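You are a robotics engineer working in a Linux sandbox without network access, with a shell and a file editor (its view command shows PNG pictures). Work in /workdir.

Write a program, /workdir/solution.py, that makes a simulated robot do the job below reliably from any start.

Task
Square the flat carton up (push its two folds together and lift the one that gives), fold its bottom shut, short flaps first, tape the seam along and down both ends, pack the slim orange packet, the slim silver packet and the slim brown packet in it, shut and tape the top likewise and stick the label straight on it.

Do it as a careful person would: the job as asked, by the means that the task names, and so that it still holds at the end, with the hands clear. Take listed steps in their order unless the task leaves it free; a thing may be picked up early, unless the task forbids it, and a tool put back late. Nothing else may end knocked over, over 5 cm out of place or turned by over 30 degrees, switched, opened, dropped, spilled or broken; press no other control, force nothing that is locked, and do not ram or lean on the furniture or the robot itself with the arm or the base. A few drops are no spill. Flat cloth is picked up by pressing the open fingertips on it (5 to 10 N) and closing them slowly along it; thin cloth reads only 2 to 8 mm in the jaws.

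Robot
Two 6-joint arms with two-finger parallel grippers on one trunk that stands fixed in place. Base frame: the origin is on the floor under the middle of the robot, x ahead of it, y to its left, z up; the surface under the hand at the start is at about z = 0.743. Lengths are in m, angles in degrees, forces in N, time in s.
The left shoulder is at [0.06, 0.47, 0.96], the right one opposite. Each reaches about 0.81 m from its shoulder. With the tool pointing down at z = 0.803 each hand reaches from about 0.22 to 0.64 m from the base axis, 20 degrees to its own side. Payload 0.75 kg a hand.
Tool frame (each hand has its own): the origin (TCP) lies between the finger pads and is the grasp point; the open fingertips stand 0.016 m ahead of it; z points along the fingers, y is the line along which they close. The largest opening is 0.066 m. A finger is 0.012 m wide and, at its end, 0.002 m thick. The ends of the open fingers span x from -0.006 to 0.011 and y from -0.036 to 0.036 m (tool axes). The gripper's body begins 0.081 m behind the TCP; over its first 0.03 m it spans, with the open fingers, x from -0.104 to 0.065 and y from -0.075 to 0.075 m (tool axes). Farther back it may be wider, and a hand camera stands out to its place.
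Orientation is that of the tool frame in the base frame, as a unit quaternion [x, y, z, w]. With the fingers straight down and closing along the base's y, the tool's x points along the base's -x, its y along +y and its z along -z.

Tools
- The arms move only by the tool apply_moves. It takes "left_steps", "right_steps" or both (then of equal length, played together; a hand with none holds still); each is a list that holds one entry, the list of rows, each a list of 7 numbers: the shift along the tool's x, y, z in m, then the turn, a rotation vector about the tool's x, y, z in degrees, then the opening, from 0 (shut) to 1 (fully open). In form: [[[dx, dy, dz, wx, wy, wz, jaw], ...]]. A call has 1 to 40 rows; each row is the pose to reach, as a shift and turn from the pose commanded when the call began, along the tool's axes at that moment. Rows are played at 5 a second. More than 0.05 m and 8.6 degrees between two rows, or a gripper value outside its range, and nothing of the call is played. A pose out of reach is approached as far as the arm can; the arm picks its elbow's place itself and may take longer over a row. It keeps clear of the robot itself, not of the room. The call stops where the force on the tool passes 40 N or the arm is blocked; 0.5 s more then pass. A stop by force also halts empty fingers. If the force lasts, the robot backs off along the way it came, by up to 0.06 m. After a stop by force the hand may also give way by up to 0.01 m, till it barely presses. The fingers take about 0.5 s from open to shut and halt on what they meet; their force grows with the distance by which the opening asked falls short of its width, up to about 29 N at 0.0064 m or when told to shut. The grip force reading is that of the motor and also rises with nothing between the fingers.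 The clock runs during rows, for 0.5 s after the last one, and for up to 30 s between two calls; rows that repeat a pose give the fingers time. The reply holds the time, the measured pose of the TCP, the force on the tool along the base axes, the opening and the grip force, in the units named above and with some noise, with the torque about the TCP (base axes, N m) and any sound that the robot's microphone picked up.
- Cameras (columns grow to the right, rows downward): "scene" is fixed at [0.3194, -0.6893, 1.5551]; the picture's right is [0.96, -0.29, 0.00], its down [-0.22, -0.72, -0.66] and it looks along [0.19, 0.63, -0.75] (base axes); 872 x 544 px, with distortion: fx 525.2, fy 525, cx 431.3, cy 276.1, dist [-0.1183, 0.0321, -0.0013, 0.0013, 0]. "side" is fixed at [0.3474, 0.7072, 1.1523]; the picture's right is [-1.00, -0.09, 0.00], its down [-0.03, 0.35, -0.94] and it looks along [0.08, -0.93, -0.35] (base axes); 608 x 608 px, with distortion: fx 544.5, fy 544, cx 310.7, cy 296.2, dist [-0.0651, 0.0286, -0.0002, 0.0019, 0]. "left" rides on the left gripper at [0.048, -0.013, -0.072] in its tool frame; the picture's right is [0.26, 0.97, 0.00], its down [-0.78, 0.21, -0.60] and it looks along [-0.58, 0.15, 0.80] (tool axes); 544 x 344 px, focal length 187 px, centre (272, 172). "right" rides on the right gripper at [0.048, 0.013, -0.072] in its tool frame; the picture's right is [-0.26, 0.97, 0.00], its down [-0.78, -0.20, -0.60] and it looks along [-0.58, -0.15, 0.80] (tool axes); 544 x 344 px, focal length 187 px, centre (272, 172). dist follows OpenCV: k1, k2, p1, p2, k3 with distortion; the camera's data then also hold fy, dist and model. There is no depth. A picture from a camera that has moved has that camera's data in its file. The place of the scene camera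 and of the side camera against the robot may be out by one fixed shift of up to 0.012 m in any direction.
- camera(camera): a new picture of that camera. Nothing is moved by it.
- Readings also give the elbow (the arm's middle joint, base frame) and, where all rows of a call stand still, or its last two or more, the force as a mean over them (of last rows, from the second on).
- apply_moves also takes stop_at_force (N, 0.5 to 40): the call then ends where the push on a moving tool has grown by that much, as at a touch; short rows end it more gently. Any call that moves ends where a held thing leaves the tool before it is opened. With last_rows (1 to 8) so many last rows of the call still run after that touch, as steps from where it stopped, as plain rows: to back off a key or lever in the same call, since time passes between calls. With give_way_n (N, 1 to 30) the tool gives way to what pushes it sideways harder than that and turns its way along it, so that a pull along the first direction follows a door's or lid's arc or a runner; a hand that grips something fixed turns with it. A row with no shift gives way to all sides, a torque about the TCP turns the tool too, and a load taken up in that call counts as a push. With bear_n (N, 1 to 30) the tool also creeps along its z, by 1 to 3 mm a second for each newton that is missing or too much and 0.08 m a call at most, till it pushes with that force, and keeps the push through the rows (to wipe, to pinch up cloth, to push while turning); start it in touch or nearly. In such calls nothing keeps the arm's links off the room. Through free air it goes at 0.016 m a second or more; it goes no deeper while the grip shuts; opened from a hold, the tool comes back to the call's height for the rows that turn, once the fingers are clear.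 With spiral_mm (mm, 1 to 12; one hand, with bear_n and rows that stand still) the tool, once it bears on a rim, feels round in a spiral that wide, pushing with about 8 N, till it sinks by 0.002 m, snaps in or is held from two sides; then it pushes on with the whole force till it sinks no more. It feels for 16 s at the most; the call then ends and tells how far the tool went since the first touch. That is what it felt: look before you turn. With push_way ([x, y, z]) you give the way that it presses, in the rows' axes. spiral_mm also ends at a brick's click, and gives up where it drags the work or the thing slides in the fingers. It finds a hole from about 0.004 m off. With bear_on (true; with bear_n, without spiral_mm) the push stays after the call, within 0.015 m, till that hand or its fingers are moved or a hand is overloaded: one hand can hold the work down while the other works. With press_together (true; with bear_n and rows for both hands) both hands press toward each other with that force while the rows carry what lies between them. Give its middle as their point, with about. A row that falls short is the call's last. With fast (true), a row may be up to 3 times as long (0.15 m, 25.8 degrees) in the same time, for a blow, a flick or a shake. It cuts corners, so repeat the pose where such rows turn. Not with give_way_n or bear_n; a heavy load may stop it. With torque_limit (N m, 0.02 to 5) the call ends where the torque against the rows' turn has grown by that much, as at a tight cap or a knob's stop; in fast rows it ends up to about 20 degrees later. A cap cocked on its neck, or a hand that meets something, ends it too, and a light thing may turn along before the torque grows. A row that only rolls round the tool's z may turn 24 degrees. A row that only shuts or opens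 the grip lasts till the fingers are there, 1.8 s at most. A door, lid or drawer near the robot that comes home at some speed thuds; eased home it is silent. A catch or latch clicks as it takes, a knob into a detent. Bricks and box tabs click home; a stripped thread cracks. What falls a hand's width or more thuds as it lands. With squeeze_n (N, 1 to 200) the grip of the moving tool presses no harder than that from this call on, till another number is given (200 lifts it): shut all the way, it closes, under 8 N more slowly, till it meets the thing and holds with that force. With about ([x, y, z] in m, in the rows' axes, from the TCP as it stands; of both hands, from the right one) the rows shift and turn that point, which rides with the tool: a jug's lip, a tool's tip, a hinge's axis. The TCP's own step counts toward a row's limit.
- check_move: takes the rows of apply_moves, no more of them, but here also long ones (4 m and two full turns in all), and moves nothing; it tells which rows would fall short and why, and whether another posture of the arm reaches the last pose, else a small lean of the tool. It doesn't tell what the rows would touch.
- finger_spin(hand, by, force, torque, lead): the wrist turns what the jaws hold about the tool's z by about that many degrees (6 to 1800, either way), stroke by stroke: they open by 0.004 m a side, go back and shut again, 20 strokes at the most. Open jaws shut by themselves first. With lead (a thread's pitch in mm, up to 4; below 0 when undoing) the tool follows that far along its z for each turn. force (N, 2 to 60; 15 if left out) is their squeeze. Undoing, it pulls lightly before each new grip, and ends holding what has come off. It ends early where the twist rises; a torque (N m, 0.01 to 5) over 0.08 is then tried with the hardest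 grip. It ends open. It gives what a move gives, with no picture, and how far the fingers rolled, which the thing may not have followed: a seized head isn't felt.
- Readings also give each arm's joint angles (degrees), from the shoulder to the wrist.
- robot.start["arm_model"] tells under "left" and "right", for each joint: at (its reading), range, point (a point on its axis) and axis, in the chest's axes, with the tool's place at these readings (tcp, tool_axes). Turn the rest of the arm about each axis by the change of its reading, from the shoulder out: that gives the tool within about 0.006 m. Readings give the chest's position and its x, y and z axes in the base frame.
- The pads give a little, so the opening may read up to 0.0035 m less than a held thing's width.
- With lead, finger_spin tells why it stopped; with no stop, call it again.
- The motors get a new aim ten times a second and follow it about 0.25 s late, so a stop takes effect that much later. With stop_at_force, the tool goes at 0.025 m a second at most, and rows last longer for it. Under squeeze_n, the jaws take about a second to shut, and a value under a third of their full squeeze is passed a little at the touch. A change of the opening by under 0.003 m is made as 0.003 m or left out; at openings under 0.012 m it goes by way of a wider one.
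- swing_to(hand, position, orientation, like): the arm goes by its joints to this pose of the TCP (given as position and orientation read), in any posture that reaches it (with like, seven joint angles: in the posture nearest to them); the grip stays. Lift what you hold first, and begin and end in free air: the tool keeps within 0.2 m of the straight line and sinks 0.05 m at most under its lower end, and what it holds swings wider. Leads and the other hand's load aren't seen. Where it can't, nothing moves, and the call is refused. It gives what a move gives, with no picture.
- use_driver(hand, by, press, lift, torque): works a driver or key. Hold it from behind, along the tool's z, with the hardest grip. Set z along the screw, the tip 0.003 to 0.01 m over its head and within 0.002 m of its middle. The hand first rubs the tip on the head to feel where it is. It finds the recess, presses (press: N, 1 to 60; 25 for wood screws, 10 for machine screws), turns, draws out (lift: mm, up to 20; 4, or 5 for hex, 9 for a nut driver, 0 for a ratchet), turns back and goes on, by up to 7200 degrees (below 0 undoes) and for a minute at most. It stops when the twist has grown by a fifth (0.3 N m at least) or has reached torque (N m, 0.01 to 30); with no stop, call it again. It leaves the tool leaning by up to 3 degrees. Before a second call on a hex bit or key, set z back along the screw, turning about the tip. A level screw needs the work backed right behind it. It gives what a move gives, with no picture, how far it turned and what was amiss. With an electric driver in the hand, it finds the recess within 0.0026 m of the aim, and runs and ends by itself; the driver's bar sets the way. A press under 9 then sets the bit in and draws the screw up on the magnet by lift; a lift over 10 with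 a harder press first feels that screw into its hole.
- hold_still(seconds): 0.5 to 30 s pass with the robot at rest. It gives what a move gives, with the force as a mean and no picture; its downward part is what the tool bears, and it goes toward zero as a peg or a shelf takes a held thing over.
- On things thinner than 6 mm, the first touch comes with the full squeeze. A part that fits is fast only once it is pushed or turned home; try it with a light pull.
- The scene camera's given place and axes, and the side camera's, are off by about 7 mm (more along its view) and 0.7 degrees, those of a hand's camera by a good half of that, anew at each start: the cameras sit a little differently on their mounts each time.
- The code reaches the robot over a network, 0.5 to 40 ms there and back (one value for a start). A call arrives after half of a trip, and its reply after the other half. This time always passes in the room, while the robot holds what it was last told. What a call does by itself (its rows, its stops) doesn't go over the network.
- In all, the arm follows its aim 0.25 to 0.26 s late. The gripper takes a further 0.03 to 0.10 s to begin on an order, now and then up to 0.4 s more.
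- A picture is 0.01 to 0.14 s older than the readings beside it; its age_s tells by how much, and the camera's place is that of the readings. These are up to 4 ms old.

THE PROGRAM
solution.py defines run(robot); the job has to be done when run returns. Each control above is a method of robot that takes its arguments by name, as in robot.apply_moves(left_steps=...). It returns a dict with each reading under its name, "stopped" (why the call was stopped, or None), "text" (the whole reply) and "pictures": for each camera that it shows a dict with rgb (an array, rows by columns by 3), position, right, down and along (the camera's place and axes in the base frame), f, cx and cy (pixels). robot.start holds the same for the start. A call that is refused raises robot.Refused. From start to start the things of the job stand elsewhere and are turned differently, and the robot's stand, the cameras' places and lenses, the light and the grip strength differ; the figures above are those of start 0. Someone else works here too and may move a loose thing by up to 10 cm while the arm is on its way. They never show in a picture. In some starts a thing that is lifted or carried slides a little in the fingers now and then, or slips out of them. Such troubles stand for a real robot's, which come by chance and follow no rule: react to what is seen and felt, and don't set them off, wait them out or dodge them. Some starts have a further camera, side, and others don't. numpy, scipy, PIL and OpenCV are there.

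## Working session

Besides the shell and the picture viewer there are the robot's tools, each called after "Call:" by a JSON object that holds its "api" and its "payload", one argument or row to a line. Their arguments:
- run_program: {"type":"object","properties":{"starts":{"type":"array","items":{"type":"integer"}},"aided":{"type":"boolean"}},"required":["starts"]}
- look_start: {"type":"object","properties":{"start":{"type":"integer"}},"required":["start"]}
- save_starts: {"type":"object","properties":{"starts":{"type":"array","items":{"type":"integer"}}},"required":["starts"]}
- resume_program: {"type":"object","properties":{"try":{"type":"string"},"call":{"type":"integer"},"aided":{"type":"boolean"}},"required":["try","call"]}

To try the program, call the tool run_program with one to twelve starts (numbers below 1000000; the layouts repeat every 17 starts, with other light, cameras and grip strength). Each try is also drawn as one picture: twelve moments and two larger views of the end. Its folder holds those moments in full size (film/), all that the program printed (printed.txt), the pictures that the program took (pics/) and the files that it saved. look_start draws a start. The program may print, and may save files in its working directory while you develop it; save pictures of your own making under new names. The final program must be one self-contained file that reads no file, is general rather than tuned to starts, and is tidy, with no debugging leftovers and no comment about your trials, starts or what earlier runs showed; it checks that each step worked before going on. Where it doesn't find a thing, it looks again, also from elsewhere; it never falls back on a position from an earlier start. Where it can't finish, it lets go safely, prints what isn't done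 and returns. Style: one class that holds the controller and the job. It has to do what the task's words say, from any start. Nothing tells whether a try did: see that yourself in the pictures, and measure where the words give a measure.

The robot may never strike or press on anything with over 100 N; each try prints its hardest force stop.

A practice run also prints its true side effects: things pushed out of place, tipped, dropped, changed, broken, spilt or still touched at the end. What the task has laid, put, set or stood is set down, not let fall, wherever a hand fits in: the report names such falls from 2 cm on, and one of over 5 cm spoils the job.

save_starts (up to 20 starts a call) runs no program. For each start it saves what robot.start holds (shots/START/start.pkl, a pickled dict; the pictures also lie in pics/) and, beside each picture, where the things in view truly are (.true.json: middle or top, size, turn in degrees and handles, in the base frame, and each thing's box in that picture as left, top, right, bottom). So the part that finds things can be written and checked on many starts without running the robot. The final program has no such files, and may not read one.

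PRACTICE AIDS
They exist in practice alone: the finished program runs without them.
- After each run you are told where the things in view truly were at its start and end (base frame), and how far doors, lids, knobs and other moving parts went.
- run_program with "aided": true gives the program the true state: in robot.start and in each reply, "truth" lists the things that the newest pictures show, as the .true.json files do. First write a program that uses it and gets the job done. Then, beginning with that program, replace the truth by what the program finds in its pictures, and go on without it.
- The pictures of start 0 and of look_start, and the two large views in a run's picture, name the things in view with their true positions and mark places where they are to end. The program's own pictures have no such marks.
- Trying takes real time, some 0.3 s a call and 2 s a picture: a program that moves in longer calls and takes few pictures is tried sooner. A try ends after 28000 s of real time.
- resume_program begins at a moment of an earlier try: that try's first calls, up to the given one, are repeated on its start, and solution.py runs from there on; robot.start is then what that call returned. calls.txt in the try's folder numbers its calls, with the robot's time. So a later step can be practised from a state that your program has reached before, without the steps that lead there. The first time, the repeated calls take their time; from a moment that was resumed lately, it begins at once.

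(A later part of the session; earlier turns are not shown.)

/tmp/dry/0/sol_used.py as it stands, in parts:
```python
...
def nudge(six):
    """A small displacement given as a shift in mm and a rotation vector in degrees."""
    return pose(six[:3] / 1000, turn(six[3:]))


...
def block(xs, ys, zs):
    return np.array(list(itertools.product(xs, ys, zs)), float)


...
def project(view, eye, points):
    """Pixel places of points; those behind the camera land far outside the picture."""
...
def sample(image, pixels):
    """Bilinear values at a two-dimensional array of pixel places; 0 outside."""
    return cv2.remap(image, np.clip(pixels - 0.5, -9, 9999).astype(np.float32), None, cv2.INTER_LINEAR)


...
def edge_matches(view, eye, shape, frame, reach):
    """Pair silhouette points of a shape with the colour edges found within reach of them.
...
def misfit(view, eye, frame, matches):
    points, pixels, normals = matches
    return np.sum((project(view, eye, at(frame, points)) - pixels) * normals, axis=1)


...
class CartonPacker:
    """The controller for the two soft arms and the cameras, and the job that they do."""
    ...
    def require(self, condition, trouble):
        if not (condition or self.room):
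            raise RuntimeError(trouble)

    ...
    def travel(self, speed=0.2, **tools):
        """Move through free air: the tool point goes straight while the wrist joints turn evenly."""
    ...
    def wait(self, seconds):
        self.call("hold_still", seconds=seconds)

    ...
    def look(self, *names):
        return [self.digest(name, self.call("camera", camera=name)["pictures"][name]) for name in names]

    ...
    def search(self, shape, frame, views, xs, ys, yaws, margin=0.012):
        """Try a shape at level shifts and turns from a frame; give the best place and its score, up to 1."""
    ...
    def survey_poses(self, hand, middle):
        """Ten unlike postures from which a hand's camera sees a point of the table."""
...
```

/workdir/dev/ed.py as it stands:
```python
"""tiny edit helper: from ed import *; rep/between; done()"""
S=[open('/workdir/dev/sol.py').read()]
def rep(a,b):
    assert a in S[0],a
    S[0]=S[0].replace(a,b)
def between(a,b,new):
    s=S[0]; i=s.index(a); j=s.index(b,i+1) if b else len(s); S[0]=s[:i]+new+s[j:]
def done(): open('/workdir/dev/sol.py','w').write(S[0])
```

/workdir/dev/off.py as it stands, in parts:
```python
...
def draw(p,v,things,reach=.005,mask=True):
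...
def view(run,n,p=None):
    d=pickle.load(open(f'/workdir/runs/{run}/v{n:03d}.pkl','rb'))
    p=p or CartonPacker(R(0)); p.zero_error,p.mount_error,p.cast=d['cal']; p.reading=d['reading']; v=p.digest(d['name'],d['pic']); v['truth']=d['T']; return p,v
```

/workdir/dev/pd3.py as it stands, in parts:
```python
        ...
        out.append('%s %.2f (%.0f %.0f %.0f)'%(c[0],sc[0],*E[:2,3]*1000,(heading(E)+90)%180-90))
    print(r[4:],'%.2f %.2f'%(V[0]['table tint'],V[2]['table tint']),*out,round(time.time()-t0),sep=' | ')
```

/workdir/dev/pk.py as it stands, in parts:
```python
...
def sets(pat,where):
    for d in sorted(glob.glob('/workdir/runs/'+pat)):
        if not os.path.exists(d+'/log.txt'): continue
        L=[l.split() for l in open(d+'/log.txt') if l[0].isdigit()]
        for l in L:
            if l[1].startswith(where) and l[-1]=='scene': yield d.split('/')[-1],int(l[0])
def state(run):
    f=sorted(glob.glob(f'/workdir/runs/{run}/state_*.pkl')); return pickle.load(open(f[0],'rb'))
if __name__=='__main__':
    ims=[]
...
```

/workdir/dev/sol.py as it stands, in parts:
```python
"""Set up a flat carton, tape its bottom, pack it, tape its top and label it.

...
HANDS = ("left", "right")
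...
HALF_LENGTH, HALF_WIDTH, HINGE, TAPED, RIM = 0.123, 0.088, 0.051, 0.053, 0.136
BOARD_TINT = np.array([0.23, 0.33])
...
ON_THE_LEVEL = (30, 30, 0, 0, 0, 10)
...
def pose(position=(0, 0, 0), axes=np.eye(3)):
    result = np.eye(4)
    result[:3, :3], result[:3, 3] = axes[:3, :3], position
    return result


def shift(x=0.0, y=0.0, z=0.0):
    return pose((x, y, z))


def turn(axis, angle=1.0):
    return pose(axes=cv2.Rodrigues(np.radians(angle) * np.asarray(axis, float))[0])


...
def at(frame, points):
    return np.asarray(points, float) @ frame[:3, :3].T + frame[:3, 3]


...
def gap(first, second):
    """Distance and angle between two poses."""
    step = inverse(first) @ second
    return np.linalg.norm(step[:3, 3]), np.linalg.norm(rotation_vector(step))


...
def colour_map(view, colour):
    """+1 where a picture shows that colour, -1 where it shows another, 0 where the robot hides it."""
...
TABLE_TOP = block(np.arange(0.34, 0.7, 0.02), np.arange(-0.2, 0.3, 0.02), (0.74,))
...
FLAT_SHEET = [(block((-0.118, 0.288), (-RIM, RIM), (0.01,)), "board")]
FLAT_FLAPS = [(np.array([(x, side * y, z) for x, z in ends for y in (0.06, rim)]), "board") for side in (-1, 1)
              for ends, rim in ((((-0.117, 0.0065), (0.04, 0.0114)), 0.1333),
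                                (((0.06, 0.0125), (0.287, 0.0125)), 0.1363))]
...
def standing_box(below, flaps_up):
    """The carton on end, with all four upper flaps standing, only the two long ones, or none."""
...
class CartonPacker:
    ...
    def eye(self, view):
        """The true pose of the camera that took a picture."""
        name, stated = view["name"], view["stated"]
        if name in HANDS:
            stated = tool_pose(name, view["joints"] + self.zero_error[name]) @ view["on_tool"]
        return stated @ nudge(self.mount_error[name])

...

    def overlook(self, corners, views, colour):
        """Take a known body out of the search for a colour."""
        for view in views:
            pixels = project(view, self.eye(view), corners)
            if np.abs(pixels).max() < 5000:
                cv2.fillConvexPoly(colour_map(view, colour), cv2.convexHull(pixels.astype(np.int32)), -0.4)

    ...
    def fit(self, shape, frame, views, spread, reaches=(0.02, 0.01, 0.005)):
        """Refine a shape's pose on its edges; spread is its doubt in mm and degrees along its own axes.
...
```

View /workdir/v/m.png

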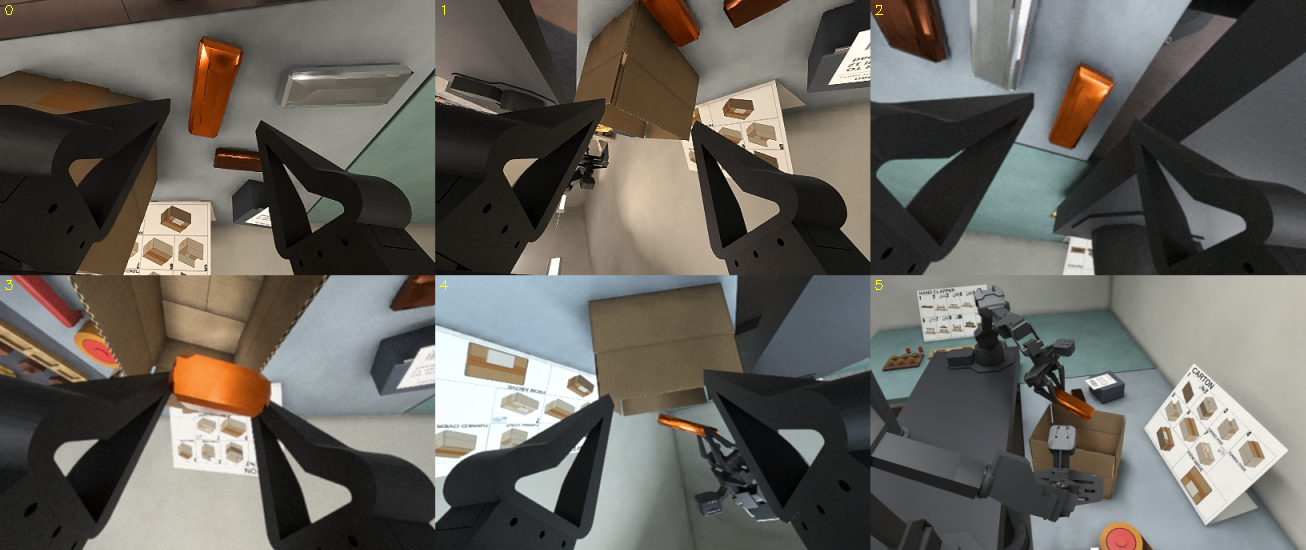

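```bash
cd /workdir/dev; grep -n "def find_box" -A62 sol.py | cut -d- -f2- | head -120; for s in 19 21 22 23 24 25 26 27; do echo $s $(grep -E "^  box" /workdir/runs/070_start$s/out.txt | awk '{split($6,a,","); if (a[1]^2+a[2]^2>30 || $9<0.55) printf "%s:%s/%s ", $2,$6,$9}' | cut -c1-250); done; grep -h adjust /workdir/runs/070_start27/out.txt; cat > dbx.py <<'E'
from pk import *
run=sys.argv[1].replace('_','_start'); st=state(run); ims=[]; p=None
for n in map(int,sys.argv[2:]):
    p,v=view(run,n,p); t=v['truth']['flat carton']
    B=min([pose([*np.add(t['centre'],st['offset'])[:2],st['table']+TAPED],turn(Z,t['yaw']))@shift(0,k*.0865) for k in(-1,)],key=lambda B:0)
    im=draw(p,v,[(standing_box(TAPED,4),B)],.01); m=colour_map(v,'board')
    ims.append(np.vstack([cv2.resize(im,(500,314)),cv2.resize(np.dstack([(m+1)*127]*3).astype(np.uint8),(500,314))]))
cv2.imwrite('/workdir/v/m.png',np.hstack(ims))
E
./py dbx.py 070_27 442 443 444
```

```text
908:    def find_box(self):
        """Find the standing carton again; gives how far it moved."""
        if self.room:
            return 0.0
        known, doubt = self.box, (0.25, 78) if self.tries else (0.13, 30)
        frame, score = self.search_box(known, self.flaps_up, self.look(*HANDS, "scene"), *doubt)
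        self.require(score > 0.1, "the box isn't in sight")
        self.box = frame
        return gap(known, frame)[0]

    def stands(self):
        """Step back and see whether the carton stands on end or lies."""
        self.rise(0.33)
        self.stand_by(self.spot[:3, 3] + 0.1 * Z, 0.33)
        views = self.look(*HANDS, "scene")
        self.box, standing = self.search_box(self.spot @ shift(z=RIM), 4, views, 0.2, 84)
        self.flat, lying = self.search(lying_tube(self.skew), self.flat, views, NEARBY, NEARBY, range(-60, 61, 6))
        return standing > lying

    def bottom_up(self):
        """Step back and see whether the box shows its taped bottom or its open top."""
        self.view_box()
        top = pose((*self.box[:2, 3], self.table + RIM + HINGE), self.box)
        taped = self.tape_marks(top, self.look(*HANDS, "scene")).mean() > 0.5
        self.box[2, 3], self.flaps_up = (self.table + RIM, 0) if taped else (self.table + TAPED, 4)
        return taped

    def view_box(self, hands=HANDS):
        """Step back and find the box."""
        height = self.box[2, 3] - self.table + RIM + 0.05
        self.rise(height, hands)
        self.stand_by(self.box[:3, 3], height, hands)
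        self.find_box()

    def ready_box(self):
        """Have the box where both hands can work on it."""
        self.view_box()
        if self.flaps_up and (np.linalg.norm((self.box - self.spot)[:2, 3]) > 0.018 or gap(self.box, self.spot)[1] > 5):
            self.perform(self.place_box, FLAP_GRIPS)
            self.view_box()

    def turn_over(self, grips):
        """Press the box between the open hands, slide it to the clearing and set it down on its taped bottom.

        A grip is a hand's tilt last and first, and its spin on the wall. The fingertips carry only when nearly level.
        """
        frames = [self.box] + [self.clearing @ shift(z=height) @ turn(Y, -angle) for height, angle in
                               ((RIM, 0), (RIM + 0.07, 0), (RIM + 0.07, 90), (0.15, 180), (0.075, 180), (0.05, 180))]

        def clamp(stages, out, up=0.0):
            tools = {hand: [] for hand in HANDS}
            for stage, (hand, (last, first, spin)) in itertools.product(stages, grips.items()):
                leg = min(int(stage), len(frames) - 2)
                frame = shift(z=up) @ blend(frames[leg], frames[leg + 1], stage - leg)
                tilt = np.interp(stage, range(len(frames)), (first, 10, 0, 0, 0, -last, -last - 12))
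                axes = turn(Y, spin) @ aim((0, -SIDE[hand] * cos(tilt), -sin(tilt)), Z)
                tools[hand].append(tip_at(frame, SIDE[hand] * (HALF_WIDTH + out) * Y, axes))
            return tools

        self.jaw = {hand: 1.0 for hand in HANDS}
        self.travel(**{hand: tools[0] for hand, tools in clamp([0], 0.05, 0.07).items()})
        self.require(self.find_box() < 0.018, "the box was moved")
        self.move(**clamp([0], 0.02))
19 160:-7,5/0.80 164:-6,2/0.45 179:0,-1/0.47 183:1,-1/0.38
21 160:-4,7/0.66 164:-5,3/0.56 179:-3,4/0.44 183:-3,4/0.37 404:-1,2/0.43 463:-1,1/0.47 520:-1,1/0.42 580:-0,1/0.38 584:0,0/0.32
22 161:-8,10/0.73 165:-8,2/0.58 180:1,-6/0.44 184:0,-1/0.36 447:4,-2/0.54 507:3,-2/0.54 628:3,-2/0.40 632:4,-4/0.32
23 168:-1,1/0.44 183:-4,1/0.39 187:-5,-0/0.35 371:2,-2/0.42 467:1,-2/0.40 538:1,-2/0.42 585:-0,-3/0.45 600:2,-2/0.43 604:-1,-2/0.30
24 163:-1,-0/0.47 178:4,-2/0.41 182:6,-4/0.34 198:6,-1/0.58 259:6,-3/0.87 364:-3,3/0.43 420:-3,2/0.42 492:-3,3/0.42 535:1,-1/0.47 550:-2,1/0.46 554:-2,1/0.36
25 160:-7,4/0.76 164:-5,2/0.45 179:2,-1/0.45 183:3,-2/0.37 368:-3,1/0.42 427:-3,1/0.46 485:-3,1/0.48 528:-1,-0/0.47 543:-1,0/0.46 547:-1,-0/0.33
26 162:-8,6/0.72 166:-4,4/0.44 181:-2,6/0.41 185:-1,3/0.36 370:3,-1/0.45 430:3,-0/0.45 504:3,-1/0.44 551:2,-2/0.44 566:3,0/0.45 570:3,-1/0.34
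27 158:-4,11/0.69 162:-5,1/0.49 177:-1,3/0.39 181:-0,3/0.42 191:-3,4/0.41 195:-2,4/0.35 334:2,8/0.70 346:3,11/0.72 378:3,11/0.40 409:3,6/0.71 444:2,10/0.43 494:2,10/0.39 516:1,-1/0.52 524:1,-1/0.47 538:1,-1/0.46 559:2,-1/0.48 567:2,-0/0.46 591:3,11/0.21
  adjust 0.93 err -1,-0,0 0.4 -1.0,-0.0,0.1,1.9,1.4,-1.9 3.6,-0.2,-0.4,-4.7,-2.6,-0.8
```

View /workdir/v/m.png

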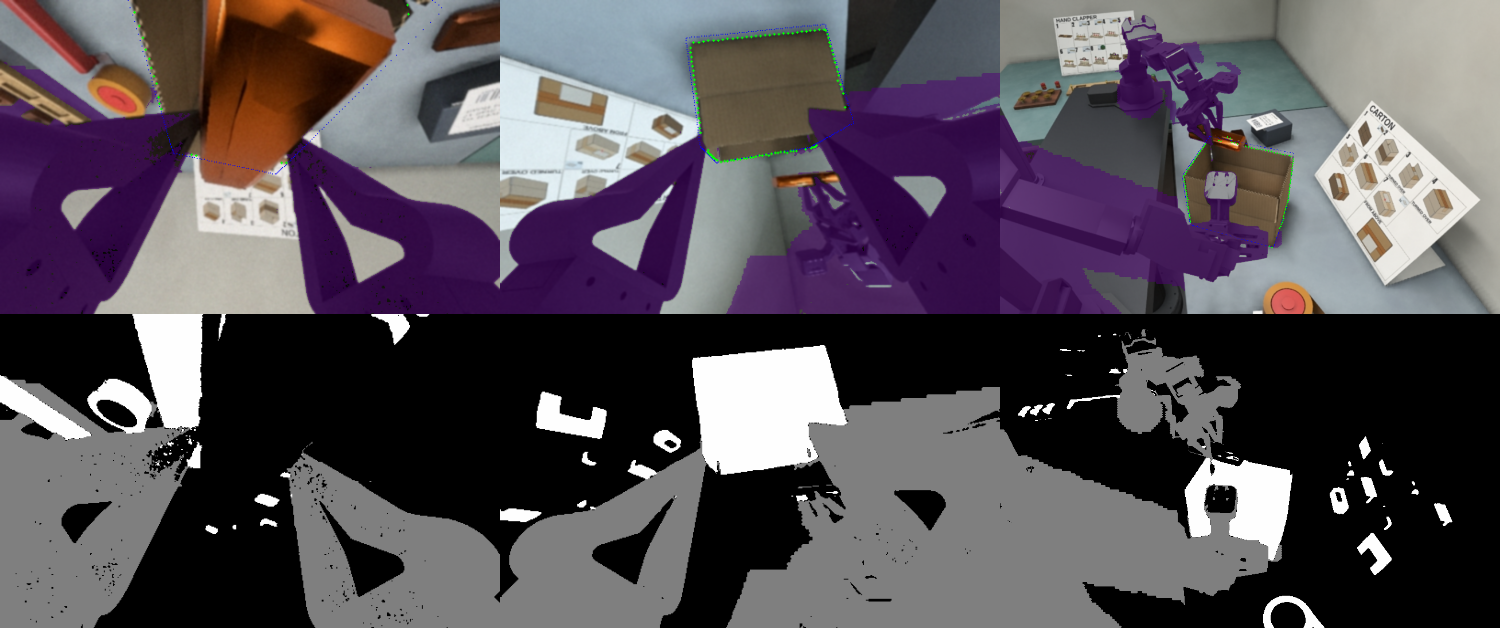

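```bash
cd /workdir/dev; sed -n 706,907p sol.py; sed -n 970,1012p sol.py
```

```text
        return frame @ nudge(change * spread), int(np.sum(np.abs(residuals(change)[:-96]) < 2))

    def adjust(self, flat, views):
        """Fit the errors of the arms and cameras, and the flat carton's pose, to pictures of that carton."""
        moved = np.zeros(6)
        unknowns = [(moved, (30, 30, 30, 0, 0, 10))]
        unknowns += [(self.zero_error[hand], (1.5, 1, 1, 4, 3, 4)) for hand in HANDS]
        unknowns += [(error, (4, 4, 6, 0.4, 0.4, 0.4) if name in HANDS else (9, 9, 12, 0.7, 0.7, 0.7))
                     for name, error in self.mount_error.items()]
        ends = np.cumsum([len(spread) for _, spread in unknowns])

        def residuals(trial):
            for (values, spread), part in zip(unknowns, np.split(trial, ends[:-1])):
                values[:] = part * spread
            return np.hstack([misfit(view, self.eye(view), flat @ nudge(moved), match)
                              for view, match in zip(views, matches)] + [trial / 4] * 36)

        solution = np.zeros(ends[-1])
        for reach in (0.06, 0.04, 0.02, 0.01, 0.004):
            matches = [edge_matches(view, self.eye(view), FLAT_FLAPS, flat @ nudge(moved), reach) for view in views]
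            solution = least_squares(residuals, solution, loss="cauchy", f_scale=150 * reach, max_nfev=12).x
            left_over = np.abs(residuals(solution)[:-36 * ends[-1]])
        return flat @ nudge(moved), np.mean(left_over < 1)

    # ------------------------------------------------------------ the flat carton

    def survey_poses(self, hand, middle):
        """Ten unlike postures from which a hand's camera sees a point of the table."""
        options = []
        for *offset, roll in itertools.product((-0.17, -0.07, 0.03), (-0.1, 0.04, 0.18, 0.3), (0.17, 0.29),
                                               range(0, 360, 30)):
            offset = np.multiply(offset, (1, SIDE[hand], 1))
            tool = pose(middle + offset, aim(-offset, X) @ turn(Z, roll) @ turn(Y, 10))
            joints = arm_joints(hand, tool)
            if joints is not None and tool[0, 3] > 0.26 and tool[1, 3] * SIDE[hand] > -0.15 \
                    and np.all(np.abs(joints - (30, 10, 100, 0, 65, 0)) < (60, 55, 55, 125, 45, 140)):
                options.append(joints)
        chosen, weights = [self.target[hand]], (2, 2, 2, 1, 2, 0.7)
        for _ in range(10):
            chosen.append(max(options, key=lambda q: np.linalg.norm((q - chosen) * weights, axis=1).min()))
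        route = [chosen.pop(0)]
        while chosen:
            route.append(chosen.pop(np.abs(route[-1] - chosen).max(axis=1).argmin()))
        return [tool_pose(hand, joints) for joints in route[1:]]

    def sight_flat(self):
        """The flat carton's rough frame, from the cameras that are fixed."""
        views = self.look(*self.fixed_cameras)
        flat, score = self.search(FLAT_SHEET, pose((0.43, 0, 0.74), turn(Z, -85)), views[:1],
                                  np.arange(-0.2, 0.2, 0.012), np.arange(-0.35, 0.35, 0.012), range(-50, 51, 5))
        self.require(score > 0.3, "the flat carton isn't in sight")
        return self.fit(FLAT_FLAPS, flat, views[:1], ON_THE_LEVEL)[0], views

    def survey(self):
        """Look at the flat carton from many postures, to learn its place and the robot's own errors."""
        parked = {hand: pose((0.33, 0.38 * SIDE[hand], 1.03), aim(-Z, -X)) for hand in HANDS}
        self.jaw = {hand: 1.0 for hand in HANDS}
        self.travel(**parked)
        self.anchor()
        before, views = self.sight_flat()
        self.table = before[2, 3]
        for hand in HANDS:
            for tool in self.survey_poses(hand, at(before, 0.085 * X)):
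                self.travel(**{hand: tool})
                self.wait(0.5)
                views += self.look(hand)
            self.travel(**{hand: parked[hand]})
        after, more = self.sight_flat()
        self.flat, agreement = self.adjust(before, views + more)
        self.table = self.flat[2, 3]
        x, y = np.clip(at(self.flat, 0.085 * X)[:2], (0.41, -0.17), (0.425, -0.08))
        self.spot = pose((x, -0.08, self.table), turn(Z, -25))
        self.clearing = pose((x, y - 0.01, self.table), turn(Z, -4))
        middle = at(self.flat, block(np.linspace(-0.1, 0.27, 12), np.linspace(-0.11, 0.11, 8), (0.01,)))
        for name in self.cast:
            tints = np.vstack([sample(view["tint"], project(view, self.eye(view), middle[None]))[0]
                               for view in views + more if view["name"] == name])
            self.cast[name] += np.median([BOARD_TINT, *tints[tints.sum(axis=1) > 0.35]], axis=0) - BOARD_TINT
        self.require(gap(before, after)[0] < 0.008 and agreement > 0.7, "the pictures of the carton disagree")

    def find_lying(self, skews):
        """Find the lying carton again, and which of these angles its walls have; gives how far it moved."""
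        if self.room:
            return 0.0
        views, known = self.look(*HANDS, "scene"), self.flat
        tries = [(*self.search(lying_tube(skew), known, views, NEARBY, NEARBY, range(-24, 25, 6)), skew)
                 for skew in skews]
        frame, score, skew = max(tries, key=lambda found: found[1])
        self.require(score > 0.15, "the carton isn't in sight")
        if skew < 10:
            self.flat, self.skew = self.fit(FLAT_FLAPS, frame, views, ON_THE_LEVEL)[0], skew
        else:
            tries = [(*self.fit(lying_tube(near), frame, views, ON_THE_LEVEL), near)
                     for near in range(skew - 9, skew + 10, 3)]
            self.flat, _, self.skew = max(tries, key=lambda found: found[1])
        return gap(known, self.flat)[0]

    def check_lying(self):
        self.rise(0.2)
        self.stand_by(at(self.flat, (0.06, 0, 0.03)), 0.25)
        self.find_lying([2, 20, 35, 50, 65, 80, 95])
        return self.skew

    def fold_tip(self, x, z, lean, back, finger=0):
        """A fingertip in the lying carton's cross-section; the hand leans along x, and back to the robot."""
        return tip_at(self.flat, (x, -0.025, z), turn(X, back) @ aim((-sin(lean), 0, -cos(lean)), -Y), finger)

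    def draw_near(self, leans):
        """Press both hands' fingertips on the flat carton and slide it to the middle of the table."""
        middle = pose((0.42, 0, self.table), turn(Z, -75))

        def hands(shares, z):
            tools = {hand: [] for hand in HANDS}
            for share, (hand, x) in itertools.product(shares, (("left", -0.03), ("right", 0.18))):
                point = at(blend(self.flat, middle, share), (x, -0.08, z))
                ahead, lean = unit((point - SHOULDER[hand]) * (1, 1, 0)), np.interp(share, (0, 1), (leans[hand], 10))
                tools[hand].append(tip_at(np.eye(4), point, aim(sin(lean) * ahead - cos(lean) * Z, -ahead)))
            return tools

        self.jaw = {hand: 0.0 for hand in HANDS}
        self.travel(**{hand: tools[0] for hand, tools in hands([0], 0.09).items()})
        self.require(self.find_lying([2]) < 0.03, "the carton was moved")
        self.move(**hands([0], 0.008))
        self.press(left=-6 * Z, right=-6 * Z)
        self.move(speed=0.06, **hands(np.linspace(0, 1, 12), 0.008))
        self.press(left=0 * Z, right=0 * Z)
        self.flat = middle

    def open_up(self, back):
        """Push the two folds together and lift the one that gives."""
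        height, force = ((0.0095, 20), (0.0085, 23), (0.011, 25), (0.0095, 27))[self.tries % 4]

        def hands(out, *angles, up=0.0):
            return {"left": [self.fold_tip(-0.121 - out, 0.0015 + up, -30, back["left"])] * len(angles),
                    "right": [self.fold_tip(0.121 + out + 0.17 * cos(angle),
                                            height + up - angle / 10000 + 0.17 * sin(angle),
                                            18 + angle / 5, back["right"], -1) for angle in angles]}

        def squeeze(newtons):
            return {"left": newtons * (self.flat[:3, 0] - 0.15 * Z), "right": -newtons * self.flat[:3, 0]}

        self.jaw = {"left": 0.0, "right": 1.0}
        self.travel(**{hand: tools[0] for hand, tools in hands(0.01, 0, up=0.085).items()})
        self.require(self.find_lying([2]) < 0.012, "the carton was moved")
        self.move(**hands(0.01, 0))
        self.move(**hands(0.001, 0))
        self.settle(*HANDS)
        self.press(**squeeze(force - 5))
        self.push = squeeze(force)
        self.move(speed=0.02, **hands(0, 3, 6, 9))
        self.push = squeeze(8)
        self.move(speed=0.04, **hands(0, 15, 20, 25, 30))
        wall = self.tip("right", -1) - self.tip("left") - 0.242 * self.flat[:3, 0]
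        self.push = squeeze(4)
        if abs(np.linalg.norm(wall) - 0.173) < 0.009 and wall[2] > 0.04:
            self.move(speed=0.06, **hands(0, *range(35, 81, 5)))
            self.wait(3)
            self.push = squeeze(1)
            self.move(speed=0.06, **hands(0, 70, 60, 50, 40, 30))
        self.push = squeeze(0)
        self.move(**{hand: pose(0.03 * Z - 0.015 * SIDE[hand] * self.flat[:3, 0]) @ self.goal(hand) for hand in HANDS})

    def square_up(self, back):
        """Bend the walls well past square and hold them there, so that they spring back to square."""
        slide, along = 0.05, self.flat[:3, 0]

        def left(x, z, lean=30):
            return self.fold_tip(x - 0.122, z, -lean, back["left"])

        def hook(x, angle):
            return self.fold_tip(x + 0.123 + 0.156 * cos(angle), 0.003 + 0.156 * sin(angle), 22, back["right"], -1)

        def top(angle):
            return self.fold_tip(slide + 0.06 + 0.173 * cos(angle), 0.003 + 0.173 * sin(angle), 13, back["right"], 1)

        start = min(self.skew - 8, 75)
        self.jaw = {"left": 0.0, "right": 1.0}
        self.travel(left=left(-0.02, 0.1), right=shift(z=0.06) @ hook(0.03, start))
        self.require(self.find_lying([self.skew]) < 0.015, "the carton was moved")
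        self.move(left=left(-0.008, 0.002), right=hook(0.018, start))
        self.push = {"left": 3 * along, "right": -3 * along}
        shares = np.linspace(0, 1, 8)
        self.move(speed=0.06, left=[left(slide * share, 0.002, 30 + 5 * share) for share in shares],
                  right=[hook(slide * share, start + (84 - start) * share) for share in shares])
        self.move(right=top(84))
        self.press(left=0 * Z, right=-4 * along - 12 * Z)
        self.travel(left=left(slide - 0.03, 0.08, 35))
        self.stand_by(self.flat[:3, 3] + 0.08 * Y, 0.22, ["left"])
        self.move(speed=0.06, right=[top(angle) for angle in range(90, 136, 5)])
        self.wait(9)
        self.push["right"] = -4 * Z
        self.move(speed=0.06, right=[top(angle) for angle in range(130, 84, -5)])
        self.push["right"] = 0 * Z
        self.move(speed=0.06, right=pose(0.05 * along + 0.04 * Z) @ self.goal("right"))

    # ------------------------------------------------------------ moving the box

    def search_box(self, frame, flaps_up, views, reach, yaw):
        shape, shifts = standing_box(frame[2, 3] - self.table, flaps_up), np.arange(-reach, reach, 0.01)
        frame, score = self.search(shape, frame, views, shifts, shifts, range(-yaw, yaw + 1, 6))
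        return self.fit(shape, frame, views, ON_THE_LEVEL)[0], score

        self.move(**clamp([0], 0.02))
        self.move(speed=0.05, **clamp([0], 0))
        for stage, frame in enumerate(frames):
            self.push = {hand: -SIDE[hand] * 13 * frame[:3, 1] + Z for hand in HANDS}
            self.move(**clamp(np.linspace(stage - 1, stage, 9) if stage else [0] * 7, 0))
            span = np.linalg.norm(self.tip("left") - self.tip("right"))
            self.require(span > 2 * HALF_WIDTH - 0.015, "the box slipped from the hands")
        self.press(left=0 * Z, right=0 * Z)
        self.box, self.flaps_up = self.clearing @ shift(z=TAPED), 4
        self.move(**clamp([len(frames) - 1], 0.03, 0.01))

    def lead_by_flap(self, frames, find, grip):
        """Pinch a long flap with the right hand, lead the carton through some frames and let it go."""
        lean, spin, along = grip["right"]

        def pinch(frame, out):
            return frame @ pose((along, 0.0015 - HALF_WIDTH, RIM - 0.012 + out),
                                aim((sin(lean), 0, -cos(lean)), X) @ turn(Z, spin))

        self.jaw["right"] = 0.7
        self.travel(right=shift(z=0.04) @ pinch(frames[0], 0.04))
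        self.require(find() < 0.015, "the carton was moved")
        self.move(right=[pinch(frames[0], 0.04), pinch(frames[0], 0)])
        self.grip("right", 0, 20)
        self.move(right=[pinch(frame, 0) for frame in frames])
        self.box = frames[-1]
        self.grip("right", 0.045)
        self.move(right=pinch(self.box, 0.06))

    def to_spot(self, frame):
        there = pose((*self.spot[:2, 3], frame[2, 3]), self.spot)
        return [frame, *(shift(z=0.002) @ blend(frame, there, share) for share in np.linspace(0, 1, 16)), there]

    def stand_up(self, grip):
        """Tip the lying carton onto its far end and slide it round to the work spot, bottom up."""
        lying = self.flat @ pose((HALF_WIDTH * cos(self.skew), 0, HALF_WIDTH), aim(-Y, -X))
        standing = pose((self.spot[0, 3], min(lying[1, 3], -0.12), self.table + RIM), turn(Z, 40))
        frames = [blend(lying, standing, share) for share in np.linspace(0, 1, 15)]
        for frame in frames:
            frame[2, 3] = self.table + np.abs(frame[2, :3]) @ (HALF_LENGTH, HALF_WIDTH, RIM) + 0.008
        frames[:2] = [lying @ shift(0, -HALF_WIDTH, RIM) @ turn(X, 10) @ shift(0, HALF_WIDTH, -RIM)]
        self.lead_by_flap(frames + self.to_spot(standing), lambda: self.find_lying([self.skew]), grip)
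```

```bash
cd /workdir/dev; cat pk.py | head -8; cat > cal2.py <<'E'
from pk import *
import copy
def tb(v,st):
    t=v['truth']['flat carton']; up=t['centre'][2]-st['table']>.1
    c=[pose([*np.add(t['centre'],st['offset'])[:2],st['table']+(RIM if up else TAPED)],turn(Z,t['yaw']))@shift(0,k*.0865) for k in(-1,1)]
    return min(c,key=lambda B:B[1,3])
def load(run):
    d='/workdir/runs/'+run; st=state(run); F=[];B=[]
    for l in open(d+'/log.txt'):
        l=l.split()
        if len(l)==4 and l[2]=='look':
            k=l[1].split(':')[0]
            if k in('survey','sight_flat'): F.append(view(run,int(l[0]))[1])
            if k in('find_box','stands') and len(B)<48:
                p,v=view(run,int(l[0])); v['n']=int(l[0]); T=v['truth']; up=T['flat carton']['centre'][2]-st['table']>.1
                if max(abs(T[f'flat carton {n} {"bottom" if up else "top"} flap']['now']) for n in('left','right','front','back'))<8: B.append(v)
    return p,st,F,B
def adjust(p,sights,reaches=(.015,.008,.004)):
    moved=[np.zeros(6) for _ in sights]
    U=[(m,(30,30,30,0,0,10)) for m in moved]+[(p.zero_error[h],(1.5,1,1,4,3,4)) for h in HANDS]+[(e,(4,4,6,.4,.4,.4) if n in HANDS else (9,9,12,.7,.7,.7)) for n,e in p.mount_error.items()]
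    x=np.hstack([v/np.maximum(s,1e-9) for v,s in U])
    def res(t):
        for (v,s),q in zip(U,t.reshape(-1,6)): v[:]=q*s
        for m in moved: m[2]=moved[0][2]
        return np.hstack([misfit(v,p.eye(v),F@nudge(m),ma) for (sh,F,V),m,M in zip(sights,moved,MM) for v,ma in zip(V,M)]+[t/4]*36)
    for r in reaches:
        MM=[[edge_matches(v,p.eye(v),sh,F@nudge(m),r) for v in V] for (sh,F,V),m in zip(sights,moved)]
        x=least_squares(res,x,loss='cauchy',f_scale=150*r,max_nfev=6).x; res(x)
    return moved[0]
def errs(p,st,B):
    E={n:[] for n in('left','right','scene')}
    for v in B:
        T=tb(v,st); F,n=p.fit(standing_box(T[2,3]-st['table'],4),T,[v],(30,30,0,0,0,0.01),(.015,.006))
        if n>25: E[v['name']].append(np.linalg.norm((F-T)[:2,3])*1000)
    return ' '.join(f'{n[0]} {np.median(e):.1f}/{np.percentile(e,85):.1f}' for n,e in E.items())+' | '+' '.join(','.join('%.1f'%x for x in p.zero_error[h]) for h in HANDS)
if __name__=='__main__':
  for run in sys.argv[1:]:
    p,st,F,B=load(run); flat=pickle.load(open(f'/workdir/runs/{run}/state_70.pkl' if glob.glob(f'/workdir/runs/{run}/state_70.pkl') else sorted(glob.glob(f'/workdir/runs/{run}/state_??.pkl'))[0],'rb'))['flat']
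    print(run,'flat',errs(p,st,B),flush=True); cal=copy.deepcopy((p.zero_error,p.mount_error))
    for k in (3,len(B)//3):
        p.zero_error,p.mount_error=copy.deepcopy(cal)
        S=[(FLAT_FLAPS,flat,F)]+[(standing_box(tb(B[3*i],st)[2,3]-st['table'],4),tb(B[3*i+2],st),B[3*i:3*i+3]) for i in (range(k) if k==3 else range(0,k,2))]
        m=adjust(p,S); s2=dict(st); d=flat[:3,:3]@m[:3]/1000; s2['offset']=st['offset']+d; s2['table']=st['table']+d[2]
        print('           +%2d'%k,errs(p,s2,B),(s2['offset']*1000).round(1),flush=True)
E
(./py cal2.py 070_start27 070_start21 070_start24 > /tmp/c1 2>&1 &  ./py cal2.py 070_start22 070_start26 070_start19 > /tmp/c2 2>&1; wait); cat /tmp/c1 /tmp/c2
```

```text
from off import *
import re,os
def sets(pat,where):
    for d in sorted(glob.glob('/workdir/runs/'+pat)):
        if not os.path.exists(d+'/log.txt'): continue
        L=[l.split() for l in open(d+'/log.txt') if l[0].isdigit()]
        for l in L:
            if l[1].startswith(where) and l[-1]=='scene': yield d.split('/')[-1],int(l[0])
070_start27 flat l 6.8/8.4 r 12.3/18.8 s 2.9/3.7 | -1.0,-0.0,0.1,1.9,1.4,-1.9 3.6,-0.2,-0.4,-4.7,-2.6,-0.8
           + 3 l 5.9/7.4 r 7.4/9.2 s 3.5/4.1 | -1.2,0.1,-0.0,1.9,1.3,-1.9 2.9,0.4,-0.2,-4.6,-3.0,-1.9 [ 1.7 -0.1 -1.5]
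           + 8 l 5.6/7.2 r 4.8/9.0 s 4.0/4.2 | -1.4,0.1,-0.0,1.9,1.3,-1.9 2.9,0.1,-0.6,-4.8,-2.7,-2.0 [ 3.2  1.  -1.5]
070_start21 flat l 1.6/8.5 r 2.9/3.3 s 0.5/1.4 | 1.5,0.6,-0.5,-2.9,-0.4,0.9 -2.0,-0.2,0.5,4.2,1.1,-2.2
           + 3 l 2.2/8.1 r 2.4/3.0 s 1.3/2.4 | 1.4,0.8,-0.6,-2.9,-0.4,0.7 -2.0,0.2,0.2,4.2,1.1,-2.2 [-2.6 -2.5 -3.3]
           +16 l 0.9/9.2 r 1.4/1.7 s 0.7/1.4 | 1.5,0.6,-0.5,-2.9,-0.4,0.6 -2.1,0.2,0.3,4.2,1.2,-2.2 [-3.3 -2.8 -2.6]
070_start24 flat l 1.5/3.0 r 4.1/4.6 s 2.7/3.3 | -2.0,-0.2,0.6,3.6,1.2,1.9 0.6,0.1,0.4,-1.1,-1.5,2.8
           + 3 l 1.7/3.2 r 3.5/3.7 s 2.4/2.8 | -2.0,-0.0,0.5,3.6,1.2,1.8 0.6,0.5,0.2,-1.2,-1.5,3.0 [ 0.4  1.6 -3.6]
           +16 l 1.4/2.7 r 2.9/3.5 s 2.5/3.0 | -2.0,0.1,0.4,3.6,1.1,1.7 0.5,0.7,-0.0,-1.2,-1.5,2.9 [ 1.6  1.6 -4.3]
070_start22 flat l 4.5/9.2 r 1.9/3.8 s 5.2/8.8 | 1.1,0.4,0.0,-3.2,1.2,2.1 -0.7,-0.2,0.4,2.4,1.3,-1.5
           + 3 l 4.5/10.3 r 2.8/4.2 s 5.5/8.7 | 1.1,0.5,-0.0,-3.2,1.2,2.0 -0.7,0.0,0.3,2.4,1.3,-1.5 [-6.5  1.  -1.3]
           +16 l 4.4/9.7 r 2.3/3.4 s 1.8/4.0 | 1.1,0.7,-0.2,-3.2,1.3,2.0 -0.7,0.0,0.2,2.4,1.3,-1.5 [-6.3  1.5 -1.4]
070_start26 flat l 3.5/7.6 r 2.9/6.3 s 3.5/8.2 | 1.2,0.5,-0.5,-3.5,2.0,0.2 0.5,-0.1,0.1,-1.2,1.8,-1.7
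           + 3 l 3.0/7.9 r 3.0/6.3 s 2.6/8.8 | 1.3,0.5,-0.5,-3.5,2.0,0.0 0.5,0.0,0.0,-1.2,1.8,-1.5 [-7.9  1.1  1.8]
           +16 l 3.2/7.8 r 3.0/5.7 s 3.1/8.8 | 1.3,0.6,-0.6,-3.5,2.0,0.0 0.5,0.2,-0.1,-1.3,1.9,-1.7 [-7.4  0.6  1.2]
070_start19 flat l 3.8/6.1 r 4.2/5.2 s 2.8/5.6 | 0.1,-0.2,0.6,0.3,-2.9,-0.0 0.4,0.3,-0.3,-2.0,-0.7,-0.9
           + 3 l 3.9/6.1 r 4.6/5.3 s 2.4/5.9 | 0.1,-0.1,0.5,0.3,-2.9,-0.1 0.4,0.6,-0.4,-2.1,-0.7,-0.8 [ 5.9 -2.9 -0.8]
           +15 l 4.2/5.9 r 4.4/5.0 s 2.2/4.8 | 0.1,-0.1,0.5,0.3,-2.9,-0.2 0.4,0.6,-0.5,-2.1,-0.7,-0.9 [ 6.4 -2.8 -0.7]
```

```bash
cd /workdir/dev; grep -h adjust /workdir/runs/070_start*/out.txt /workdir/runs/06[46]_start*/out.txt | awk '{printf "%s ", $2}'; echo; cat > cal3.py <<'E'
from cal2 import *
run=sys.argv[1]; p,st,F,B=load(run); flat=pickle.load(open(sorted(glob.glob(f'/workdir/runs/{run}/state_??.pkl'))[0],'rb'))['flat']
def rep(flat):
    o=[]
    for v in F:
        m=edge_matches(v,p.eye(v),FLAT_FLAPS,flat,.01); r=misfit(v,p.eye(v),flat,m); o.append(f"{v['name'][0]}{len(r)}:{np.sqrt(np.mean(r**2)) if len(r) else 0:.1f}")
    print(' '.join(o))
rep(flat); ims=[cv2.resize(draw(p,v,[(FLAT_FLAPS,flat)],.01,False),(340,215)) for v in F if v['name']=='right']; cv2.imwrite('/workdir/v/m.png',np.vstack([np.hstack(ims[:5]),np.hstack(ims[5:10])]))
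m=adjust(p,[(FLAT_FLAPS,flat,F)]); rep(flat@nudge(m)); print(errs(p,st,B),m)
print(np.array([v['joints'] for v in F if v['name']=='right']).round())
E
./py cal3.py 070_start27
```

```text
0.91 0.91 0.96 0.91 0.94 0.92 0.9 0.93 0.94 0.92 0.94 0.9 0.89 0.92 0.9 0.9 0.91 0.89 
s98:0.5 s111:0.9 l122:0.7 l79:1.3 l80:1.2 l93:0.4 l103:0.9 l118:1.1 l104:0.6 l107:0.6 l72:1.4 l102:1.0 r18:1.1 r53:2.3 r31:1.2 r29:2.4 r13:2.2 r21:1.8 r23:2.0 r23:1.4 r18:2.6 r34:2.2 s99:0.7 s113:0.9
s99:0.7 s111:0.9 l120:0.7 l79:1.3 l80:1.2 l93:0.4 l103:0.9 l118:1.0 l104:0.6 l107:0.6 l72:1.4 l102:0.9 r18:1.1 r54:2.2 r30:0.6 r28:2.3 r14:2.0 r21:1.8 r24:1.8 r24:1.3 r21:2.6 r34:2.1 s99:0.7 s113:0.9
l 6.8/8.5 r 12.7/18.7 s 2.7/3.7 | -0.9,-0.0,0.1,1.9,1.4,-1.9 3.6,-0.2,-0.4,-4.7,-2.6,-0.7 [-0.017 -0.109 -0.011  0.     0.    -0.011]
[[ -16.   28.  110.   57.   92.   13.]
 [  41.   33.   48.    7.  108.  -18.]
 [  62.    3.  125.  -43.   28. -111.]
 [  41.   25.   84.    8.   67. -113.]
 [ -20.   -3.  142.   56.   69. -111.]
 [  22.  -15.  146.   57.   30. -106.]
 [ -27.   -2.  153.   73.   68.  110.]
 [  20.  -28.  133.   40.   50.  124.]
 [  54.    3.  122.   -2.   28.  116.]
 [  37.   20.   71.   18.   84.  126.]]
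```

View /workdir/v/m.png

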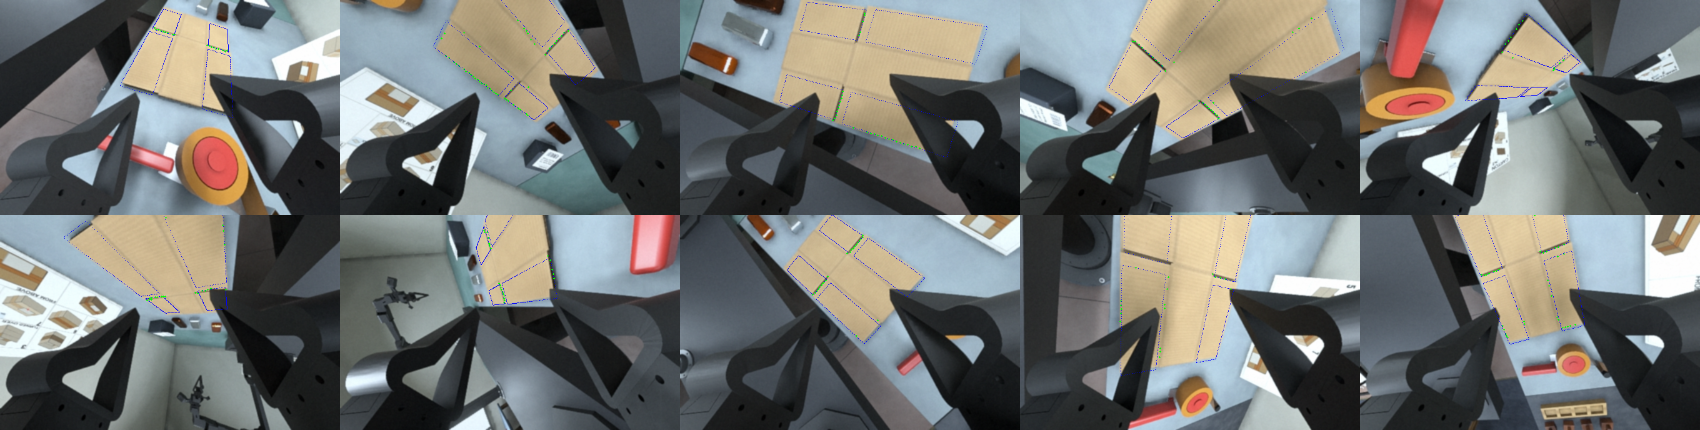

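```bash
cd /workdir/dev; cat > e1.py <<'E'
from ed import *
rep('''    def overlook(self''','''    def balance(self, views):
        """Learn a camera's colour cast from the carton in its pictures, and take it out of them."""
        tints = np.vstack([sample(view["tint"], project(view, self.eye(view), TABLE_TOP[None]))[0] - BOARD_TINT
                           for view in views])
        cast = np.median([(0, 0), *tints[np.abs(tints).max(axis=1) < 0.2]], axis=0)
        self.cast[views[0]["name"]] += cast
        for view in views:
            view["tint"] -= cast
        return views

    def overlook(self''')
rep('''        views = self.look(*self.fixed_cameras)
''','''        views = [self.balance(self.look(name))[0] for name in self.fixed_cameras]
''')
rep('''        for hand in HANDS:
            for tool in self.survey_poses(hand, at(before, 0.085 * X)):
                self.travel(**{hand: tool})
                self.wait(0.5)
                views += self.look(hand)
''','''        for hand in HANDS:
            round_trip = []
            for tool in self.survey_poses(hand, at(before, 0.085 * X)):
                self.travel(**{hand: tool})
                self.wait(0.5)
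                round_trip += self.look(hand)
            views += self.balance(round_trip)
''')
between('''        middle = at(self.flat, block(np.linspace(-0.1, 0.27''','''        self.require(gap(before, after)''','')
done()
E
./py e1.py; cat > cal4.py <<'E'
from cal2 import *
for run in sys.argv[1:]:
    _,st,F,B=load(run); p=CartonPacker(R(0)); names={v['name'] for v in F}
    p.mount_error={n:np.zeros(6) for n in names}; p.cast={n:np.array([-.03,.01]) for n in names}
    for n in names: p.balance([v for v in F if v['name']==n])
    flat,sc=p.search(FLAT_SHEET,pose((0.43,0,0.74),turn(Z,-85)),F[:1],np.arange(-0.2,0.2,0.012),np.arange(-0.35,0.35,0.012),range(-50,51,5)); flat=p.fit(FLAT_FLAPS,flat,F[:1],ON_THE_LEVEL)[0]
    old=pickle.load(open(sorted(glob.glob(f'/workdir/runs/{run}/state_??.pkl'))[0],'rb'))['flat']
    new,a=p.adjust(flat,F); s2=dict(st); d=(new-old)[:3,3]; s2['offset']=st['offset']+d; s2['table']=new[2,3]
    n={h:sum(int(np.sum(np.abs(misfit(v,p.eye(v),new,edge_matches(v,p.eye(v),FLAT_FLAPS,new,.004)))<1)) for v in F if v['name']==h) for h in HANDS}
    print(run,'%.2f %.2f'%(sc,a),n,errs(p,s2,B).split('|')[0],*[f'{k[:2]} {p.cast[k].round(2)}{(p.cast[k]-st["cast"][k]).round(2) if np.abs(p.cast[k]-st["cast"][k]).max()>.012 else ""}' for k in sorted(names)],flush=True)
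E
(./py cal4.py 070_start27 070_start21 070_start24 070_start25 066_start3 > /tmp/c1 2>&1 &  ./py cal4.py 070_start22 070_start26 070_start19 070_start23 066_start16 > /tmp/c2 2>&1; wait); cat /tmp/c1 /tmp/c2
```

```text
070_start27 0.70 0.92 {'left': 898, 'right': 873} l 6.6/7.8 r 4.9/11.4 s 3.4/4.0  le [-0.06 -0.06] ri [-0.13 -0.11][-0.01 -0.02] sc [-0.06 -0.05] si [-0.06 -0.08]
070_start21 0.74 0.90 {'left': 971, 'right': 846} l 1.7/8.4 r 3.1/3.4 s 0.5/1.5  le [-0.06 -0.02] ri [-0.02 -0.05] sc [-0.02  0.03] si [-0.04 -0.02]
070_start24 1.00 0.93 {'left': 965, 'right': 930} l 1.5/3.0 r 4.1/4.5 s 2.9/3.4  le [0.01 0.01] ri [-0.02 -0.01] sc [0.   0.02] si [-0.01  0.01]
070_start25 0.98 0.93 {'left': 863, 'right': 895} l 1.8/8.1 r 2.9/4.6 s 2.2/5.9  le [-0.06  0.02] ri [-0.05  0.01] sc [-0.06  0.01] si [-0.01  0.  ]
066_start3 0.62 0.88 {'left': 817, 'right': 861} l 4.9/5.2 r 3.6/4.1 s 3.5/3.8  le [-0.05  0.  ] ri [-0.03  0.01] sc [-0.02 -0.01] si [-0.08 -0.02]
070_start22 0.49 0.95 {'left': 1063, 'right': 931} l 4.5/9.1 r 1.9/3.9 s 5.4/9.4  le [-0.09 -0.03] ri [-0.07 -0.04] sc [-0.05 -0.04] si [-0.06 -0.04]
070_start26 0.57 0.90 {'left': 966, 'right': 861} l 3.4/7.7 r 2.8/6.3 s 3.2/8.0  le [-0.    0.09] ri [-0.02  0.07] sc [-0.04 -0.04][-0.05 -0.13] si [-0.01  0.05]
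070_start19 0.89 0.92 {'left': 915, 'right': 710} l 3.8/6.1 r 4.3/5.2 s 2.8/5.7  le [0.02 0.05] ri [0.01 0.05] sc [-0.03  0.03] si [-0.01  0.03]
070_start23 0.75 0.90 {'left': 933, 'right': 901} l 4.3/5.2 r 2.4/5.5 s 5.7/5.7  le [-0.03  0.  ] ri [-0.    0.02] sc [-0.    0.03] si [-0.02  0.01]
066_start16 0.67 0.91 {'left': 996, 'right': 874} l 1.6/2.4 r 2.4/3.5 s 0.7/1.1  le [-0.06  0.01] ri [-0.04  0.02] sc [-0.09  0.  ] si [-0.04  0.03]
```

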